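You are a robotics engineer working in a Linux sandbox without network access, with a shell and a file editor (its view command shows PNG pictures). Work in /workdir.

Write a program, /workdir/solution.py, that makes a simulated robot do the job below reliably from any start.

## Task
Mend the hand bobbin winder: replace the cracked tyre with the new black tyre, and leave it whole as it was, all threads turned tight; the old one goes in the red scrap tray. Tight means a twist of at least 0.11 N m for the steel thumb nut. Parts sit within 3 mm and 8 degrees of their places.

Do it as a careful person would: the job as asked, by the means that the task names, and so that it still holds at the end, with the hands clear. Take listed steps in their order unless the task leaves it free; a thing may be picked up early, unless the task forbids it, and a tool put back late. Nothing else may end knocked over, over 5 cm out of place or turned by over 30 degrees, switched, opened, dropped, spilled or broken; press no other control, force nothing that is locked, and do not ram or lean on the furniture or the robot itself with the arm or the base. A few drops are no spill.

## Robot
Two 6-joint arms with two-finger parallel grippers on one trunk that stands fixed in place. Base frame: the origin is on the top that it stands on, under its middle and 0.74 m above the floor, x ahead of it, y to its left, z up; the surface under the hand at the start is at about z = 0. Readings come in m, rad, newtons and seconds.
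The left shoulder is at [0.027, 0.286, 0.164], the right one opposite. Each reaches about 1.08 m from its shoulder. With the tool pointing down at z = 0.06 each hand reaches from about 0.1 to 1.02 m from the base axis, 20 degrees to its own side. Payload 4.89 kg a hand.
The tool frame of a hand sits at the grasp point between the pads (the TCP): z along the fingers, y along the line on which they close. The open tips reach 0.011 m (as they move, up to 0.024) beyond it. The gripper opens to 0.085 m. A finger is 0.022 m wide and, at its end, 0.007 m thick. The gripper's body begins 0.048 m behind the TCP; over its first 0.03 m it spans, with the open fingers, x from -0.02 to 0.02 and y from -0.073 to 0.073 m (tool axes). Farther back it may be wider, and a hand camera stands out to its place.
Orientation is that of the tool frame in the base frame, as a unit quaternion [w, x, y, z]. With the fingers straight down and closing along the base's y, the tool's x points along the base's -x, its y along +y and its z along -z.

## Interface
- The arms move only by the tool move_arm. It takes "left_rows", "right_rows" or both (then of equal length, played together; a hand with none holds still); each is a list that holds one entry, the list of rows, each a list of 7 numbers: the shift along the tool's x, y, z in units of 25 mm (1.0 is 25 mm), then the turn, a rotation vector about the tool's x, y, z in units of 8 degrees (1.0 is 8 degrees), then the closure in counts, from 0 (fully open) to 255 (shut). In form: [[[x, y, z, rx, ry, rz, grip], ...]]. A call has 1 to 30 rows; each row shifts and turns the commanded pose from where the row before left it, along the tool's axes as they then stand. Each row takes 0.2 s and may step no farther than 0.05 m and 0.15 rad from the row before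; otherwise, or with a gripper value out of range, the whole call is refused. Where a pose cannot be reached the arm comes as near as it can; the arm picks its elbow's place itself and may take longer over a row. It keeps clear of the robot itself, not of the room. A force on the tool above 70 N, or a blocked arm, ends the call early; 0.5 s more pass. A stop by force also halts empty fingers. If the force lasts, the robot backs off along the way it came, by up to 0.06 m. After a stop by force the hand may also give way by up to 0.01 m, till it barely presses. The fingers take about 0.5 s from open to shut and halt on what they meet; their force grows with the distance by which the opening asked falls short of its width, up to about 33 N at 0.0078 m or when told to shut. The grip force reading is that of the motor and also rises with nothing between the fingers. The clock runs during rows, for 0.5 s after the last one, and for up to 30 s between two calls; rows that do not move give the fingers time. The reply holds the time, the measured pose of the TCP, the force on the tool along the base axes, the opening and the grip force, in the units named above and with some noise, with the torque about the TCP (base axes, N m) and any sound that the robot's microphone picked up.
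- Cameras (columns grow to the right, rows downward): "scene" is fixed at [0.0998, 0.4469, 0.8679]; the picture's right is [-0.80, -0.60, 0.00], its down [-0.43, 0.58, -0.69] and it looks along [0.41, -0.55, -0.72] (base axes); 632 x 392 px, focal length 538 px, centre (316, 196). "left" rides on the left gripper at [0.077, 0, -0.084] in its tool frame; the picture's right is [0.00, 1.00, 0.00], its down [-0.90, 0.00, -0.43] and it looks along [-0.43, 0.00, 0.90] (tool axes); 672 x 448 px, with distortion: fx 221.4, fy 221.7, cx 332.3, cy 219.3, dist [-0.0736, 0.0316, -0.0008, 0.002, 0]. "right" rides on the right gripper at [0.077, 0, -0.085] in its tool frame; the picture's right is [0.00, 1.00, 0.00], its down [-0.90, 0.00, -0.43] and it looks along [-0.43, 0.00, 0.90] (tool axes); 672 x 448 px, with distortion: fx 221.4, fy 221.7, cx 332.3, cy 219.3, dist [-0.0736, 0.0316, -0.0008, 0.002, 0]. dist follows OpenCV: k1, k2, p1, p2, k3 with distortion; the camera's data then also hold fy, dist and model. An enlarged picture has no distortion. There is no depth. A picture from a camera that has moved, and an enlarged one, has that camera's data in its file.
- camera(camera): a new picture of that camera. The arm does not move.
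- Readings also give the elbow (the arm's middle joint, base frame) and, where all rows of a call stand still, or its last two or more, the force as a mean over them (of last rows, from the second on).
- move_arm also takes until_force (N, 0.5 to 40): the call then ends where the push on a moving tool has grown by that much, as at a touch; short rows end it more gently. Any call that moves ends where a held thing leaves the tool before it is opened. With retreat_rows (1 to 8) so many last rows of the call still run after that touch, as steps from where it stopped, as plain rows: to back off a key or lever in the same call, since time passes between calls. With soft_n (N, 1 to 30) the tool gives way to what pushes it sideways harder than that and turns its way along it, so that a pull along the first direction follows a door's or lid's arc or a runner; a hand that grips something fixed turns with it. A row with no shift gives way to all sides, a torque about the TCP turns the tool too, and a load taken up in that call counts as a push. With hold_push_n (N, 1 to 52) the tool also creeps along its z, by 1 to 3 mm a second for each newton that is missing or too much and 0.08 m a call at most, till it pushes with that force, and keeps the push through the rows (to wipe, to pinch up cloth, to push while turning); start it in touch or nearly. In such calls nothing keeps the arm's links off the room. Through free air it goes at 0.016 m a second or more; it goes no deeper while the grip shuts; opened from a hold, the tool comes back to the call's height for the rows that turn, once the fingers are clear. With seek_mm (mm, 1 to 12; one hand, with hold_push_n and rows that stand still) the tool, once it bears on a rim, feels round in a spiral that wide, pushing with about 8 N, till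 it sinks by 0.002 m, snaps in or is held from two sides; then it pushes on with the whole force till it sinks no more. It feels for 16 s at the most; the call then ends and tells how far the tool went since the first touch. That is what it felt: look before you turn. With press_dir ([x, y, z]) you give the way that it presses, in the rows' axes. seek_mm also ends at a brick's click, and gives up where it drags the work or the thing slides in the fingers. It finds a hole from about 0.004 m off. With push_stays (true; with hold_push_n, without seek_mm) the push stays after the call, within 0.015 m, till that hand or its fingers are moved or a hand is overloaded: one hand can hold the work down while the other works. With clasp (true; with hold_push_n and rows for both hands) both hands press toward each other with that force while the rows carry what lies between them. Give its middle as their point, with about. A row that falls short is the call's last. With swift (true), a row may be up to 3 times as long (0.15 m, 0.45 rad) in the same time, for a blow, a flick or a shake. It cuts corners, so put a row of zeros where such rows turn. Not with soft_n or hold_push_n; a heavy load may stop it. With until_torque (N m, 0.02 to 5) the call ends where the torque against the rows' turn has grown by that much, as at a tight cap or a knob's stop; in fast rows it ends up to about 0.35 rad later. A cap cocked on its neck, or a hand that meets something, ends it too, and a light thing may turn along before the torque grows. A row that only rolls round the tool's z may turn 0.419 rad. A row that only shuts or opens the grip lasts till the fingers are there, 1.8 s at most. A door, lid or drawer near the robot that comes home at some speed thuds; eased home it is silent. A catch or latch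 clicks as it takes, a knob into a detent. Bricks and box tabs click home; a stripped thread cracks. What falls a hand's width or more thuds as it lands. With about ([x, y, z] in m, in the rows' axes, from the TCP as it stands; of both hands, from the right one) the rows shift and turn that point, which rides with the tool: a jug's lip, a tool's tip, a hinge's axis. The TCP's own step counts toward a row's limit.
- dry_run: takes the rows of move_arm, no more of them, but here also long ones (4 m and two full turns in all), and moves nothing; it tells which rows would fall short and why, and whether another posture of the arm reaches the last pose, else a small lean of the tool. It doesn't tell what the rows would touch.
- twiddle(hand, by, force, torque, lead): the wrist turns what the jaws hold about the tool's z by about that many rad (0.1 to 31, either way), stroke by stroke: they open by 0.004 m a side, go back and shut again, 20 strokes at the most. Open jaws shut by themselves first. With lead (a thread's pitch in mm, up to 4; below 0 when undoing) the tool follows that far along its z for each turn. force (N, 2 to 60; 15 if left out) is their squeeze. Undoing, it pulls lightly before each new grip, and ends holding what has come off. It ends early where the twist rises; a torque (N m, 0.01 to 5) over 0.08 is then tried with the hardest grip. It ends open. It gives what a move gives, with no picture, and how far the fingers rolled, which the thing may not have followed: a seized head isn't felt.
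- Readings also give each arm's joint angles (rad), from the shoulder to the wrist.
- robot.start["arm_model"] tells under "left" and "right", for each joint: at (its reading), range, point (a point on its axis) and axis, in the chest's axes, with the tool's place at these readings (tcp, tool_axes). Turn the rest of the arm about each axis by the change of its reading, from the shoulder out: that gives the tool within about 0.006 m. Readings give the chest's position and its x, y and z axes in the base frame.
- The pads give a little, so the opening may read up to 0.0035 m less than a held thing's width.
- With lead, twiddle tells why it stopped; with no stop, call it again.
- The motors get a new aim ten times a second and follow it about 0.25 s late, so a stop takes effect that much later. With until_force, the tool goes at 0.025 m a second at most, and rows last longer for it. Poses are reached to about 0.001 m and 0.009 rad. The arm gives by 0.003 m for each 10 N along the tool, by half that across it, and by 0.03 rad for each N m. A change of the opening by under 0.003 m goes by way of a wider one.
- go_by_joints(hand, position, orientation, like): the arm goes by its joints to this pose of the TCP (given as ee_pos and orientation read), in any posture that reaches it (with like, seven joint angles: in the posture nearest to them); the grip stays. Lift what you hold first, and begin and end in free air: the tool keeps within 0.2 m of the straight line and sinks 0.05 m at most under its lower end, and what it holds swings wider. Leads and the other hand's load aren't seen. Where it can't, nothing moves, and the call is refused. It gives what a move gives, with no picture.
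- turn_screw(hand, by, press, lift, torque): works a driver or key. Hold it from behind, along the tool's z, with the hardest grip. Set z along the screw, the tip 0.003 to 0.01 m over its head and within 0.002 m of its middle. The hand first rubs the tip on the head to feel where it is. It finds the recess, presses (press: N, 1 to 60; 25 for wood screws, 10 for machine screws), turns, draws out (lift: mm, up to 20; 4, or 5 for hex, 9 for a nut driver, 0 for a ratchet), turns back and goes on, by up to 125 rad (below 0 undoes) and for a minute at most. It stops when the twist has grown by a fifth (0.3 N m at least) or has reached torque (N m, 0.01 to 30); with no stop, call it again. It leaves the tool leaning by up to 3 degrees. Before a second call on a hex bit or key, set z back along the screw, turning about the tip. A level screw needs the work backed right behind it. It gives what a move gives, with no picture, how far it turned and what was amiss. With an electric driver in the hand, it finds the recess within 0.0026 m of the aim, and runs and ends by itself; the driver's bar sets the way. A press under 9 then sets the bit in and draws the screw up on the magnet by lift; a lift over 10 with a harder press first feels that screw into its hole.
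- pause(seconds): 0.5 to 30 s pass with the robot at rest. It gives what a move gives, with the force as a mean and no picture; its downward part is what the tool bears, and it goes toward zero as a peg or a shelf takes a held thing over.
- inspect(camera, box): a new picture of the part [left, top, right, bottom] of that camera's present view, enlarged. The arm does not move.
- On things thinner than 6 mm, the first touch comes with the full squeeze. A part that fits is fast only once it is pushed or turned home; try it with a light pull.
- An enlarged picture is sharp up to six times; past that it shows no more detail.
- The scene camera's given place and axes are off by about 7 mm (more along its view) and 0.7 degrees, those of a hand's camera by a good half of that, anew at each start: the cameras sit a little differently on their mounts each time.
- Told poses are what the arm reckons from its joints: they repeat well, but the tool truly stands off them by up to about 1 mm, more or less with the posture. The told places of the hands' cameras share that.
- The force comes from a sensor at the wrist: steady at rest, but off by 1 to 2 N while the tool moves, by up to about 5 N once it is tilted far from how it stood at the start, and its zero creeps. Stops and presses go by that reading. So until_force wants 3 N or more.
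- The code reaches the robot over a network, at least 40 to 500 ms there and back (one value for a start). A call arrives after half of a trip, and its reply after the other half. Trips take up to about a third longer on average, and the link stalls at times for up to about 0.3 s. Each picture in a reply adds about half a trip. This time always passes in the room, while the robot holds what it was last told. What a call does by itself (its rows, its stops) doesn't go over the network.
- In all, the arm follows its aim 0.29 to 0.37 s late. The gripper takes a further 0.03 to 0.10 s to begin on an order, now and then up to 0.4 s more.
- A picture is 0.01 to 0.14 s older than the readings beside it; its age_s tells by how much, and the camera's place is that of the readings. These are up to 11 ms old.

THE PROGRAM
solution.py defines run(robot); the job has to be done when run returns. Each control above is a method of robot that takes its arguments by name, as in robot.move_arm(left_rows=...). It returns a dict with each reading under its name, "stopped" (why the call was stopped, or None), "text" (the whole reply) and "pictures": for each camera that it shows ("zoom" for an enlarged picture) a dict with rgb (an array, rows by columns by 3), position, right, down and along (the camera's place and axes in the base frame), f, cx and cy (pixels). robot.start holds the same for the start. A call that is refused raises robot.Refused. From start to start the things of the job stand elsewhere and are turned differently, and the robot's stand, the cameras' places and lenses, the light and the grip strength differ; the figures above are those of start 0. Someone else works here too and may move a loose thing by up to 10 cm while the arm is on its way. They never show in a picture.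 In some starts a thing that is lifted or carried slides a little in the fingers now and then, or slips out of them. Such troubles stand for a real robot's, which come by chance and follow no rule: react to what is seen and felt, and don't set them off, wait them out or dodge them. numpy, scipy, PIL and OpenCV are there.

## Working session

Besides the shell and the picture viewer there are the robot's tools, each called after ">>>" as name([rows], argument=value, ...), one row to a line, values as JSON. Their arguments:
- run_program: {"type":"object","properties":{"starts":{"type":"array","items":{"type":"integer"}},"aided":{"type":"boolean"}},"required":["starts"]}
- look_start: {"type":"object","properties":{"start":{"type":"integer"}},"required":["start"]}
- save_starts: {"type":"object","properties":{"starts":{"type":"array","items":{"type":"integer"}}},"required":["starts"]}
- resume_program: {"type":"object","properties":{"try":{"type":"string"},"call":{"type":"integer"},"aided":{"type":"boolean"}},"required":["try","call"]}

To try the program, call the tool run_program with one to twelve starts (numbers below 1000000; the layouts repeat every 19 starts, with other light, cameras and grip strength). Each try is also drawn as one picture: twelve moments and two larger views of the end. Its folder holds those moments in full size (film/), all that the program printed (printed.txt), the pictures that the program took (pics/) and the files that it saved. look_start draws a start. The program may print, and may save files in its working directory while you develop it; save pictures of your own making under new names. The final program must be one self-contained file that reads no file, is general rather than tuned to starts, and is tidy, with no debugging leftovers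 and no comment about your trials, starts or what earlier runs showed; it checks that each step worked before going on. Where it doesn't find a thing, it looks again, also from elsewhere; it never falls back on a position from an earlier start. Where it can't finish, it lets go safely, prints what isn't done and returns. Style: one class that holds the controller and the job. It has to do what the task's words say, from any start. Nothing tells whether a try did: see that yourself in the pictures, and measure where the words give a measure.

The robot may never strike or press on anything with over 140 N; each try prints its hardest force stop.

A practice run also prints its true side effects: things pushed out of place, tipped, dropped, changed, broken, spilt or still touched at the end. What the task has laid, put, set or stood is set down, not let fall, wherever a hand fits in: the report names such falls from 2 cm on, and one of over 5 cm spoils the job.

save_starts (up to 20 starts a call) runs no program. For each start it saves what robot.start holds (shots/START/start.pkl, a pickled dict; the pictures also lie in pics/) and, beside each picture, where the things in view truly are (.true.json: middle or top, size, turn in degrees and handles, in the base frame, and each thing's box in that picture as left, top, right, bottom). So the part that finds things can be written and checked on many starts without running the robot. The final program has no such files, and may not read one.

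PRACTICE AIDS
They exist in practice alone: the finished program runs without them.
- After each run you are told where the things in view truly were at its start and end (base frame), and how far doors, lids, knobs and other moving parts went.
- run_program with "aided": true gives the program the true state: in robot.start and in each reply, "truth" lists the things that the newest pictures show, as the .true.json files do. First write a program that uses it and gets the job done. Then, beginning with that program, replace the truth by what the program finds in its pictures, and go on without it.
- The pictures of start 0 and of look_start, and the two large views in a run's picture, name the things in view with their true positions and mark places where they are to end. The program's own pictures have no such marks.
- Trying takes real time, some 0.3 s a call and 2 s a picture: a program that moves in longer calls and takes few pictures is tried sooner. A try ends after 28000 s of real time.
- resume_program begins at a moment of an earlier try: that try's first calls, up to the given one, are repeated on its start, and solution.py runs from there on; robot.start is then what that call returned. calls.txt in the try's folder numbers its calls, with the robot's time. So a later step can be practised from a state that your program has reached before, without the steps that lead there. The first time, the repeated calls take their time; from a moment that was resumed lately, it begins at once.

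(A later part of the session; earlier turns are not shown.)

>>> run_program(starts=[20,21,22,23,24,25,26,27,28,29,31,36], aided=true)

```text
start 20: the program ran to its end; ended at 776 s after 225 calls; force stops 0; side effects: none; picture: runs/013_start20/film.png
truly, at the start (base frame, m): drive wheel middle [0.323, 0.08, 0.054], turned -90.0 degrees; black tyre middle [0.238, -0.21, 0.014], turned 125.0 degrees; brass flange middle [0.323, 0.014, 0.05], turned -90.0 degrees; teal bobbin middle [0.323, 0.014, 0.059], turned -90.0 degrees; axle cap middle [0.323, 0.08, 0.058], turned -90.0 degrees; steel thumb nut middle [0.323, 0.014, 0.073], turned -90.0 degrees; cracked tyre middle [0.323, 0.013, 0.04], turned -90.0 degrees; scrap top [0.343, 0.29, 0.013], turned -90.0 degrees; hand winder leaflet middle [0.591, 0.05, 0.133], turned -90.0 degrees; red scrap tray middle [0.343, 0.29, 0.02], turned -90.0 degrees; hand winder base middle [0.323, 0.05, 0.043], turned -90.0 degrees; cream project board middle [0.323, 0.05, 0.005], turned -90.0 degrees; yellow baby t-shirt middle [0.376, 0.554, 0.032], its own corners (two of the hem, then the upper outer ends) [[0.429, 0.588, 0.002], [0.393, 0.563, 0.002], [0.301, 0.603, 0.006], [0.422, 0.464, 0.001]], the middle of its top edge [0.3, 0.506, 0.008], 24% lying open
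truly, at the end (base frame, m): drive wheel middle [0.322, 0.079, 0.054], turned -91.0 degrees; black tyre middle [0.321, 0.012, 0.04], turned 153.0 degrees; brass flange middle [0.321, 0.012, 0.05], turned -90.0 degrees; teal bobbin middle [0.321, 0.012, 0.059], turned -90.0 degrees; axle cap middle [0.322, 0.079, 0.058], turned -91.0 degrees; steel thumb nut middle [0.321, 0.012, 0.073], turned -106.0 degrees; cracked tyre middle [0.343, 0.29, 0.018], turned -32.0 degrees; scrap top [0.343, 0.29, 0.013], turned -90.0 degrees; hand winder base middle [0.321, 0.049, 0.043], turned -91.0 degrees; cream project board middle [0.323, 0.05, 0.005], turned -90.0 degrees; hand winder leaflet middle [0.591, 0.05, 0.133], turned -90.0 degrees; red scrap tray middle [0.343, 0.29, 0.02], turned -90.0 degrees
Stopped: the nut did not come tight. Not done: tighten the nut.

start 21: the program ran to its end; ended at 496 s after 164 calls; force stops 0; side effects: none; picture: runs/013_start21/film.png
truly, at the start (base frame, m): drive wheel middle [0.323, 0.13, 0.054], turned -90.0 degrees; black tyre middle [0.277, -0.038, 0.014], turned -34.0 degrees; brass flange middle [0.323, 0.064, 0.05], turned -90.0 degrees; teal bobbin middle [0.323, 0.064, 0.059], turned -90.0 degrees; axle cap middle [0.323, 0.13, 0.058], turned -90.0 degrees; steel thumb nut middle [0.323, 0.064, 0.073], turned -90.0 degrees; cracked tyre middle [0.323, 0.063, 0.04], turned -90.0 degrees; scrap top [0.343, 0.34, 0.013], turned -90.0 degrees; hand winder leaflet middle [0.591, 0.1, 0.133], turned -90.0 degrees; hand winder base middle [0.323, 0.1, 0.043], turned -90.0 degrees; cream project board middle [0.323, 0.1, 0.005], turned -90.0 degrees; red scrap tray middle [0.343, 0.34, 0.02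], turned -90.0 degrees; yellow baby t-shirt middle [0.376, 0.604, 0.032], its own corners (two of the hem, then the upper outer ends) [[0.429, 0.638, 0.002], [0.393, 0.613, 0.002], [0.301, 0.653, 0.006], [0.422, 0.514, 0.001]], the middle of its top edge [0.3, 0.556, 0.008], 24% lying open
truly, at the end (base frame, m): drive wheel middle [0.323, 0.13, 0.054], turned -90.0 degrees; black tyre middle [0.323, 0.063, 0.04], turned -46.0 degrees; brass flange middle [0.364, -0.107, 0.013], turned -73.0 degrees; teal bobbin middle [0.304, -0.096, 0.015], turned -87.0 degrees; axle cap middle [0.323, 0.13, 0.058], turned -90.0 degrees; steel thumb nut middle [0.344, -0.047, 0.016], turned -72.0 degrees; cracked tyre middle [0.343, 0.34, 0.018], turned -41.0 degrees; scrap top [0.343, 0.34, 0.013], turned -90.0 degrees; hand winder base middle [0.323, 0.1, 0.043], turned -90.0 degrees; cream project board middle [0.323, 0.1, 0.005], turned -90.0 degrees; hand winder leaflet middle [0.591, 0.1, 0.133], turned -90.0 degrees; pink baby t-shirt middle [0.377, -0.397, 0.033], its own corners (two of the hem, then the upper outer ends) [[0.411, -0.373, 0.007], [0.427, -0.439, 0.002], [0.413, -0.459, 0.001], [0.309, -0.342, 0.001]], the middle of its top edge [0.397, -0.435, 0.041], 21% lying open
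Stopped: the flange was not found lying flat within reach. Not done: put back the flange, put back the bobbin, put back the nut, tighten the nut.

start 22: the program ran to its end; ended at 842 s after 292 calls; force stops 0; side effects: none; picture: runs/013_start22/film.png
truly, at the start (base frame, m): drive wheel middle [0.373, -0.07, 0.054], turned -90.0 degrees; black tyre middle [0.27, -0.102, 0.014], turned 64.0 degrees; brass flange middle [0.373, -0.136, 0.05], turned -90.0 degrees; teal bobbin middle [0.373, -0.136, 0.059], turned -90.0 degrees; axle cap middle [0.373, -0.07, 0.058], turned -90.0 degrees; steel thumb nut middle [0.373, -0.136, 0.073], turned -90.0 degrees; cracked tyre middle [0.373, -0.137, 0.04], turned -90.0 degrees; scrap top [0.393, 0.14, 0.013], turned -90.0 degrees; hand winder leaflet middle [0.641, -0.1, 0.133], turned -90.0 degrees; pink baby t-shirt middle [0.427, -0.597, 0.033], its own corners (two of the hem, then the upper outer ends) [[0.461, -0.573, 0.007], [0.477, -0.639, 0.002], [0.463, -0.659, 0.001], [0.359, -0.542, 0.001]], the middle of its top edge [0.447, -0.635, 0.041], 21% lying open; red scrap tray middle [0.393, 0.14, 0.02], turned -90.0 degrees; hand winder base middle [0.373, -0.1, 0.043], turned -90.0 degrees; cream project board middle [0.373, -0.1, 0.005], turned -90.0 degrees
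truly, at the end (base frame, m): drive wheel middle [0.372, -0.071, 0.054], turned -91.0 degrees; black tyre middle [0.37, -0.138, 0.04], turned 9.0 degrees; brass flange middle [0.37, -0.137, 0.05], turned -22.0 degrees; teal bobbin middle [0.37, -0.138, 0.059], turned -92.0 degrees; axle cap middle [0.372, -0.071, 0.058], turned -91.0 degrees; steel thumb nut middle [0.37, -0.138, 0.073], turned -72.0 degrees; cracked tyre middle [0.392, 0.14, 0.018], turned -143.0 degrees; scrap top [0.393, 0.14, 0.013], turned -90.0 degrees; hand winder base middle [0.371, -0.101, 0.043], turned -91.0 degrees; cream project board middle [0.373, -0.1, 0.005], turned -90.0 degrees; hand winder leaflet middle [0.641, -0.1, 0.133], turned -90.0 degrees; red scrap tray middle [0.393, 0.14, 0.02], turned -90.0 degrees
Stopped: the nut did not come tight. Not done: tighten the nut.

start 23: the program ran to its end; ended at 812 s after 299 calls; force stops 0; side effects: none; picture: runs/013_start23/film.png
truly, at the start (base frame, m): drive wheel middle [0.323, -0.02, 0.054], turned -90.0 degrees; black tyre middle [0.365, -0.3, 0.014], turned 158.0 degrees; brass flange middle [0.323, -0.086, 0.05], turned -90.0 degrees; teal bobbin middle [0.323, -0.086, 0.059], turned -90.0 degrees; axle cap middle [0.323, -0.02, 0.058], turned -90.0 degrees; steel thumb nut middle [0.323, -0.086, 0.073], turned -90.0 degrees; cracked tyre middle [0.323, -0.086, 0.04], turned -90.0 degrees; scrap top [0.343, 0.19, 0.013], turned -90.0 degrees; hand winder leaflet middle [0.594, -0.051, 0.133], turned -90.0 degrees; pink baby t-shirt middle [0.377, -0.546, 0.033], its own corners (two of the hem, then the upper outer ends) [[0.412, -0.523, 0.007], [0.427, -0.588, 0.002], [0.413, -0.609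, 0.001], [0.309, -0.492, 0.001]], the middle of its top edge [0.397, -0.584, 0.041], 21% lying open; red scrap tray middle [0.343, 0.19, 0.02], turned -90.0 degrees; hand winder base middle [0.323, -0.05, 0.043], turned -90.0 degrees; cream project board middle [0.323, -0.05, 0.005], turned -90.0 degrees
truly, at the end (base frame, m): drive wheel middle [0.322, -0.022, 0.054], turned -92.0 degrees; black tyre middle [0.319, -0.088, 0.04], turned 160.0 degrees; brass flange middle [0.319, -0.088, 0.05], turned -91.0 degrees; teal bobbin middle [0.32, -0.088, 0.059], turned -69.0 degrees; axle cap middle [0.321, -0.022, 0.058], turned -92.0 degrees; steel thumb nut middle [0.319, -0.088, 0.073], turned -89.0 degrees; cracked tyre middle [0.343, 0.19, 0.018], turned 162.0 degrees; scrap top [0.343, 0.19, 0.013], turned -90.0 degrees; hand winder base middle [0.32, -0.052, 0.043], turned -92.0 degrees; cream project board middle [0.323, -0.05, 0.005], turned -90.0 degrees; hand winder leaflet middle [0.594, -0.051, 0.133], turned -90.0 degrees; red scrap tray middle [0.343, 0.19, 0.02], turned -90.0 degrees
Stopped: the nut did not come tight. Not done: tighten the nut.

start 24: the program ran to its end; ended at 400 s after 176 calls; force stops 0; side effects: none; picture: runs/013_start24/film.png
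truly, at the start (base frame, m): drive wheel middle [0.223, 0.03, 0.054], turned -90.0 degrees; black tyre middle [0.246, -0.126, 0.014], turned -88.0 degrees; brass flange middle [0.223, -0.036, 0.05], turned -90.0 degrees; teal bobbin middle [0.223, -0.036, 0.059], turned -90.0 degrees; axle cap middle [0.223, 0.03, 0.058], turned -90.0 degrees; steel thumb nut middle [0.223, -0.036, 0.073], turned -90.0 degrees; cracked tyre middle [0.223, -0.037, 0.04], turned -90.0 degrees; scrap top [0.243, 0.24, 0.013], turned -90.0 degrees; hand winder leaflet middle [0.491, 0.0, 0.133], turned -90.0 degrees; red scrap tray middle [0.243, 0.24, 0.02], turned -90.0 degrees; hand winder base middle [0.223, 0.0, 0.043], turned -90.0 degrees; cream project board middle [0.223, 0.0, 0.005], turned -90.0 degrees
truly, at the end (base frame, m): drive wheel middle [0.223, 0.03, 0.054], turned -90.0 degrees; winder pulley middle [0.223, -0.037, 0.038], turned -90.0 degrees; black tyre middle [0.246, -0.126, 0.014], turned -88.0 degrees; brass flange middle [0.283, -0.186, 0.013], turned -109.0 degrees; teal bobbin middle [0.223, -0.197, 0.015], turned -86.0 degrees; axle cap middle [0.223, 0.03, 0.058], turned -90.0 degrees; steel thumb nut middle [0.183, -0.146, 0.016], turned -102.0 degrees; cracked tyre middle [0.134, -0.186, 0.014], turned -111.0 degrees; scrap top [0.243, 0.24, 0.013], turned -90.0 degrees; hand winder base middle [0.223, 0.0, 0.043], turned -90.0 degrees; cream project board middle [0.223, 0.0, 0.005], turned -90.0 degrees; pink baby t-shirt middle [0.277, -0.497, 0.033], its own corners (two of the hem, then the upper outer ends) [[0.311, -0.473, 0.007], [0.327, -0.539, 0.002], [0.313, -0.559, 0.001], [0.209, -0.442, 0.001]], the middle of its top edge [0.297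, -0.535, 0.041], 21% lying open; hand winder leaflet middle [0.491, 0.0, 0.133], turned -90.0 degrees
Stopped: the cracked tyre could not be laid in the tray. Not done: lay the cracked tyre in the tray, put on the new tyre, put back the flange, put back the bobbin, put back the nut, tighten the nut.

start 25: the program ran to its end; ended at 691 s after 242 calls; force stops 0; side effects: none; picture: runs/013_start25/film.png
truly, at the start (base frame, m): drive wheel middle [0.273, 0.03, 0.054], turned -90.0 degrees; black tyre middle [0.221, -0.2, 0.014], turned -56.0 degrees; brass flange middle [0.273, -0.036, 0.05], turned -90.0 degrees; teal bobbin middle [0.273, -0.036, 0.059], turned -90.0 degrees; axle cap middle [0.273, 0.03, 0.058], turned -90.0 degrees; steel thumb nut middle [0.273, -0.036, 0.073], turned -90.0 degrees; cracked tyre middle [0.273, -0.036, 0.04], turned -90.0 degrees; scrap top [0.293, 0.24, 0.013], turned -90.0 degrees; hand winder leaflet middle [0.541, 0.0, 0.133], turned -90.0 degrees; red scrap tray middle [0.293, 0.24, 0.02], turned -90.0 degrees; yellow baby t-shirt middle [0.326, 0.504, 0.032], its own corners (two of the hem, then the upper outer ends) [[0.378, 0.538, 0.002], [0.343, 0.513, 0.002], [0.25, 0.553, 0.006], [0.371, 0.414, 0.001]], the middle of its top edge [0.25, 0.456, 0.008], 24% lying open; hand winder base middle [0.273, 0.0, 0.043], turned -90.0 degrees; cream project board middle [0.273, 0.0, 0.005], turned -90.0 degrees; pink baby t-shirt middle [0.327, -0.496, 0.033], its own corners (two of the hem, then the upper outer ends) [[0.362, -0.473, 0.007], [0.377, -0.538, 0.002], [0.363, -0.559, 0.001], [0.259, -0.442, 0.001]], the middle of its top edge [0.347, -0.535, 0.041], 21% lying open
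truly, at the end (base frame, m): drive wheel middle [0.272, 0.029, 0.054], turned -91.0 degrees; black tyre middle [0.272, -0.037, 0.04], turned -61.0 degrees; brass flange middle [0.272, -0.037, 0.05], turned -90.0 degrees; teal bobbin middle [0.272, -0.037, 0.059], turned -90.0 degrees; axle cap middle [0.273, 0.029, 0.058], turned -91.0 degrees; steel thumb nut middle [0.272, -0.037, 0.073], turned -77.0 degrees; cracked tyre middle [0.294, 0.239, 0.018], turned -31.0 degrees; scrap top [0.293, 0.24, 0.013], turned -90.0 degrees; hand winder base middle [0.272, -0.001, 0.043], turned -91.0 degrees; cream project board middle [0.273, 0.0, 0.005], turned -90.0 degrees; hand winder leaflet middle [0.541, 0.0, 0.133], turned -90.0 degrees; red scrap tray middle [0.293, 0.24, 0.02], turned -90.0 degrees
Stopped: the nut did not come tight. Not done: tighten the nut.

start 26: the program ran to its end; ended at 730 s after 224 calls; force stops 0; side effects: none; picture: runs/013_start26/film.png
truly, at the start (base frame, m): drive wheel middle [0.373, -0.07, 0.054], turned -90.0 degrees; black tyre middle [0.472, -0.142, 0.014], turned 23.0 degrees; brass flange middle [0.373, -0.136, 0.05], turned -90.0 degrees; teal bobbin middle [0.373, -0.136, 0.059], turned -90.0 degrees; axle cap middle [0.373, -0.07, 0.058], turned -90.0 degrees; steel thumb nut middle [0.373, -0.136, 0.073], turned -90.0 degrees; cracked tyre middle [0.373, -0.136, 0.04], turned -90.0 degrees; scrap top [0.393, 0.14, 0.013], turned -90.0 degrees; pink baby t-shirt middle [0.427, -0.596, 0.033], its own corners (two of the hem, then the upper outer ends) [[0.462, -0.573, 0.007], [0.478, -0.638, 0.002], [0.463, -0.659, 0.001], [0.359, -0.542, 0.001]], the middle of its top edge [0.447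, -0.634, 0.041], 21% lying open; red scrap tray middle [0.393, 0.14, 0.02], turned -90.0 degrees; hand winder leaflet middle [0.648, -0.117, 0.133], turned -89.0 degrees; yellow baby t-shirt middle [0.426, 0.405, 0.032], its own corners (two of the hem, then the upper outer ends) [[0.478, 0.438, 0.002], [0.443, 0.413, 0.002], [0.35, 0.453, 0.006], [0.471, 0.314, 0.001]], the middle of its top edge [0.35, 0.356, 0.008], 24% lying open
truly, at the end (base frame, m): drive wheel middle [0.371, -0.072, 0.054], turned -92.0 degrees; black tyre middle [0.369, -0.138, 0.04], turned 85.0 degrees; brass flange middle [0.37, -0.138, 0.05], turned -100.0 degrees; teal bobbin middle [0.369, -0.138, 0.059], turned -93.0 degrees; axle cap middle [0.371, -0.072, 0.058], turned -92.0 degrees; steel thumb nut middle [0.369, -0.138, 0.073], turned -164.0 degrees; cracked tyre middle [0.392, 0.139, 0.018], turned -33.0 degrees; scrap top [0.393, 0.14, 0.013], turned -90.0 degrees; hand winder base middle [0.37, -0.102, 0.043], turned -92.0 degrees; cream project board middle [0.373, -0.1, 0.005], turned -90.0 degrees; hand winder leaflet middle [0.648, -0.117, 0.133], turned -89.0 degrees; red scrap tray middle [0.393, 0.14, 0.02], turned -90.0 degrees
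Stopped: the nut did not come tight. Not done: tighten the nut.

start 27: the program ran to its end; ended at 692 s after 224 calls; force stops 0; side effects: none; picture: runs/013_start27/film.png
truly, at the start (base frame, m): drive wheel middle [0.323, 0.03, 0.054], turned -90.0 degrees; black tyre middle [0.22, -0.129, 0.014], turned -164.0 degrees; brass flange middle [0.323, -0.036, 0.05], turned -90.0 degrees; teal bobbin middle [0.323, -0.036, 0.059], turned -90.0 degrees; axle cap middle [0.323, 0.03, 0.058], turned -90.0 degrees; steel thumb nut middle [0.323, -0.036, 0.073], turned -90.0 degrees; cracked tyre middle [0.323, -0.037, 0.04], turned -90.0 degrees; scrap top [0.343, 0.24, 0.013], turned -90.0 degrees; hand winder leaflet middle [0.599, -0.036, 0.133], turned -89.0 degrees; yellow baby t-shirt middle [0.376, 0.504, 0.032], its own corners (two of the hem, then the upper outer ends) [[0.429, 0.538, 0.002], [0.393, 0.513, 0.002], [0.301, 0.553, 0.006], [0.422, 0.414, 0.001]], the middle of its top edge [0.3, 0.456, 0.008], 24% lying open; red scrap tray middle [0.343, 0.24, 0.02], turned -90.0 degrees; hand winder base middle [0.323, 0.0, 0.043], turned -90.0 degrees; pink baby t-shirt middle [0.377, -0.497, 0.033], its own corners (two of the hem, then the upper outer ends) [[0.411, -0.473, 0.007], [0.427, -0.539, 0.002], [0.413, -0.559, 0.001], [0.309, -0.442, 0.001]], the middle of its top edge [0.397, -0.535, 0.041], 21% lying open
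truly, at the end (base frame, m): drive wheel middle [0.322, 0.028, 0.054], turned -92.0 degrees; black tyre middle [0.319, -0.038, 0.04], turned 139.0 degrees; brass flange middle [0.32, -0.038, 0.05], turned -91.0 degrees; teal bobbin middle [0.32, -0.038, 0.059], turned -116.0 degrees; axle cap middle [0.322, 0.028, 0.058], turned -92.0 degrees; steel thumb nut middle [0.319, -0.038, 0.073], turned -85.0 degrees; cracked tyre middle [0.343, 0.239, 0.018], turned -34.0 degrees; scrap top [0.343, 0.24, 0.013], turned -90.0 degrees; hand winder base middle [0.321, -0.002, 0.043], turned -92.0 degrees; cream project board middle [0.323, 0.0, 0.005], turned -90.0 degrees; hand winder leaflet middle [0.599, -0.036, 0.133], turned -89.0 degrees; red scrap tray middle [0.343, 0.24, 0.02], turned -90.0 degrees
Stopped: the nut did not come tight. Not done: tighten the nut.

start 28: the program ran to its end; ended at 457 s after 208 calls; force stops 0; side effects: none; picture: runs/013_start28/film.png
truly, at the start (base frame, m): drive wheel middle [0.273, 0.03, 0.054], turned -90.0 degrees; black tyre middle [0.195, -0.272, 0.014], turned 45.0 degrees; brass flange middle [0.273, -0.036, 0.05], turned -90.0 degrees; teal bobbin middle [0.273, -0.036, 0.059], turned -90.0 degrees; axle cap middle [0.273, 0.03, 0.058], turned -90.0 degrees; steel thumb nut middle [0.273, -0.036, 0.073], turned -90.0 degrees; cracked tyre middle [0.273, -0.037, 0.04], turned -90.0 degrees; scrap top [0.293, 0.24, 0.013], turned -90.0 degrees; hand winder leaflet middle [0.541, 0.0, 0.133], turned -90.0 degrees; red scrap tray middle [0.293, 0.24, 0.02], turned -90.0 degrees; hand winder base middle [0.273, 0.0, 0.043], turned -90.0 degrees; pink baby t-shirt middle [0.327, -0.497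, 0.033], its own corners (two of the hem, then the upper outer ends) [[0.361, -0.473, 0.007], [0.377, -0.539, 0.002], [0.363, -0.559, 0.001], [0.259, -0.442, 0.001]], the middle of its top edge [0.347, -0.535, 0.041], 21% lying open
truly, at the end (base frame, m): drive wheel middle [0.273, 0.029, 0.054], turned -90.0 degrees; winder pulley middle [0.272, -0.037, 0.038], turned -90.0 degrees; black tyre middle [0.273, -0.037, 0.04], turned 45.0 degrees; brass flange middle [0.333, -0.157, 0.013], turned -67.0 degrees; teal bobbin middle [0.213, -0.157, 0.015], turned -107.0 degrees; axle cap middle [0.273, 0.029, 0.058], turned -90.0 degrees; steel thumb nut middle [0.273, -0.147, 0.016], turned -86.0 degrees; cracked tyre middle [0.294, 0.238, 0.018], turned -41.0 degrees; scrap top [0.293, 0.24, 0.013], turned -90.0 degrees; hand winder base middle [0.273, -0.001, 0.043], turned -90.0 degrees; cream project board middle [0.273, 0.0, 0.005], turned -90.0 degrees; hand winder leaflet middle [0.541, 0.0, 0.133], turned -90.0 degrees; pink baby t-shirt middle [0.327, -0.497, 0.033], its own corners (two of the hem, then the upper outer ends) [[0.361, -0.473, 0.007], [0.377, -0.539, 0.002], [0.363, -0.559, 0.001], [0.259, -0.442, 0.001]], the middle of its top edge [0.347, -0.535, 0.041], 21% lying open
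Stopped: the flange was not found lying flat within reach. Not done: put back the flange, put back the bobbin, put back the nut, tighten the nut.

start 29: the program ran to its end; ended at 719 s after 248 calls; force stops 0; side effects: none; picture: runs/013_start29/film.png
truly, at the start (base frame, m): drive wheel middle [0.273, 0.03, 0.054], turned -90.0 degrees; black tyre middle [0.362, -0.041, 0.014], turned 101.0 degrees; brass flange middle [0.273, -0.036, 0.05], turned -90.0 degrees; teal bobbin middle [0.273, -0.036, 0.059], turned -90.0 degrees; axle cap middle [0.273, 0.03, 0.058], turned -90.0 degrees; steel thumb nut middle [0.273, -0.036, 0.073], turned -90.0 degrees; cracked tyre middle [0.273, -0.037, 0.04], turned -90.0 degrees; scrap top [0.293, 0.24, 0.013], turned -90.0 degrees; hand winder leaflet middle [0.541, 0.0, 0.133], turned -90.0 degrees; red scrap tray middle [0.293, 0.24, 0.02], turned -90.0 degrees; yellow baby t-shirt middle [0.326, 0.504, 0.032], its own corners (two of the hem, then the upper outer ends) [[0.379, 0.538, 0.002], [0.343, 0.513, 0.002], [0.251, 0.553, 0.006], [0.372, 0.414, 0.001]], the middle of its top edge [0.25, 0.456, 0.008], 24% lying open
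truly, at the end (base frame, m): drive wheel middle [0.272, 0.028, 0.054], turned -92.0 degrees; black tyre middle [0.27, -0.038, 0.04], turned 175.0 degrees; brass flange middle [0.27, -0.038, 0.05], turned -91.0 degrees; teal bobbin middle [0.27, -0.038, 0.059], turned -67.0 degrees; axle cap middle [0.272, 0.028, 0.058], turned -92.0 degrees; steel thumb nut middle [0.27, -0.038, 0.073], turned -89.0 degrees; cracked tyre middle [0.294, 0.239, 0.018], turned -141.0 degrees; scrap top [0.293, 0.24, 0.013], turned -90.0 degrees; hand winder base middle [0.271, -0.002, 0.043], turned -92.0 degrees; cream project board middle [0.273, 0.0, 0.005], turned -90.0 degrees; hand winder leaflet middle [0.541, 0.0, 0.133], turned -90.0 degrees; red scrap tray middle [0.293, 0.24, 0.02], turned -90.0 degrees
Stopped: the nut did not come tight. Not done: tighten the nut.

start 31: the program ran to its end; ended at 748 s after 225 calls; force stops 0; side effects: none; picture: runs/013_start31/film.png
truly, at the start (base frame, m): drive wheel middle [0.323, 0.03, 0.054], turned -90.0 degrees; black tyre middle [0.204, -0.187, 0.014], turned 160.0 degrees; brass flange middle [0.323, -0.036, 0.05], turned -90.0 degrees; teal bobbin middle [0.323, -0.036, 0.059], turned -90.0 degrees; axle cap middle [0.323, 0.03, 0.058], turned -90.0 degrees; steel thumb nut middle [0.323, -0.036, 0.073], turned -90.0 degrees; cracked tyre middle [0.323, -0.036, 0.04], turned -90.0 degrees; scrap top [0.343, 0.24, 0.013], turned -90.0 degrees; hand winder leaflet middle [0.591, 0.0, 0.133], turned -90.0 degrees; pink baby t-shirt middle [0.377, -0.496, 0.033], its own corners (two of the hem, then the upper outer ends) [[0.412, -0.473, 0.007], [0.427, -0.538, 0.002], [0.413, -0.559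, 0.001], [0.309, -0.442, 0.001]], the middle of its top edge [0.397, -0.534, 0.041], 21% lying open; red scrap tray middle [0.343, 0.24, 0.02], turned -90.0 degrees; yellow baby t-shirt middle [0.376, 0.505, 0.032], its own corners (two of the hem, then the upper outer ends) [[0.428, 0.538, 0.002], [0.393, 0.513, 0.002], [0.3, 0.553, 0.006], [0.421, 0.414, 0.001]], the middle of its top edge [0.3, 0.456, 0.008], 24% lying open
truly, at the end (base frame, m): drive wheel middle [0.322, 0.028, 0.054], turned -92.0 degrees; black tyre middle [0.319, -0.038, 0.04], turned 160.0 degrees; brass flange middle [0.32, -0.038, 0.05], turned -91.0 degrees; teal bobbin middle [0.32, -0.038, 0.059], turned -154.0 degrees; axle cap middle [0.322, 0.028, 0.058], turned -92.0 degrees; steel thumb nut middle [0.32, -0.038, 0.073], turned -110.0 degrees; cracked tyre middle [0.342, 0.24, 0.018], turned -145.0 degrees; scrap top [0.343, 0.24, 0.013], turned -90.0 degrees; hand winder base middle [0.321, -0.001, 0.043], turned -92.0 degrees; cream project board middle [0.323, 0.0, 0.005], turned -90.0 degrees; hand winder leaflet middle [0.591, 0.0, 0.133], turned -90.0 degrees; red scrap tray middle [0.343, 0.24, 0.02], turned -90.0 degrees
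Stopped: the nut did not come tight. Not done: tighten the nut.

start 36: the program ran to its end; ended at 728 s after 265 calls; force stops 0; side effects: none; picture: runs/013_start36/film.png
truly, at the start (base frame, m): drive wheel middle [0.323, -0.07, 0.054], turned -90.0 degrees; black tyre middle [0.283, -0.371, 0.014], turned -40.0 degrees; brass flange middle [0.323, -0.136, 0.05], turned -90.0 degrees; teal bobbin middle [0.323, -0.136, 0.059], turned -90.0 degrees; axle cap middle [0.323, -0.07, 0.058], turned -90.0 degrees; steel thumb nut middle [0.323, -0.136, 0.073], turned -90.0 degrees; cracked tyre middle [0.323, -0.136, 0.04], turned -90.0 degrees; scrap top [0.343, 0.14, 0.013], turned -90.0 degrees; hand winder leaflet middle [0.591, -0.1, 0.133], turned -90.0 degrees; pink baby t-shirt middle [0.377, -0.596, 0.033], its own corners (two of the hem, then the upper outer ends) [[0.412, -0.573, 0.007], [0.428, -0.638, 0.002], [0.413, -0.659, 0.001], [0.309, -0.542, 0.001]], the middle of its top edge [0.397, -0.634, 0.041], 21% lying open; red scrap tray middle [0.343, 0.14, 0.02], turned -90.0 degrees; hand winder base middle [0.323, -0.1, 0.043], turned -90.0 degrees; cream project board middle [0.323, -0.1, 0.005], turned -90.0 degrees
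truly, at the end (base frame, m): drive wheel middle [0.322, -0.071, 0.054], turned -92.0 degrees; black tyre middle [0.319, -0.138, 0.04], turned -44.0 degrees; brass flange middle [0.32, -0.138, 0.05], turned -91.0 degrees; teal bobbin middle [0.32, -0.138, 0.059], turned -130.0 degrees; axle cap middle [0.321, -0.071, 0.058], turned -92.0 degrees; steel thumb nut middle [0.319, -0.138, 0.073], turned -120.0 degrees; cracked tyre middle [0.344, 0.14, 0.018], turned -139.0 degrees; scrap top [0.343, 0.14, 0.013], turned -90.0 degrees; hand winder base middle [0.321, -0.101, 0.043], turned -92.0 degrees; cream project board middle [0.323, -0.1, 0.005], turned -90.0 degrees; hand winder leaflet middle [0.591, -0.1, 0.133], turned -90.0 degrees; red scrap tray middle [0.343, 0.14, 0.02], turned -90.0 degrees
Stopped: the nut did not come tight. Not done: tighten the nut.
```

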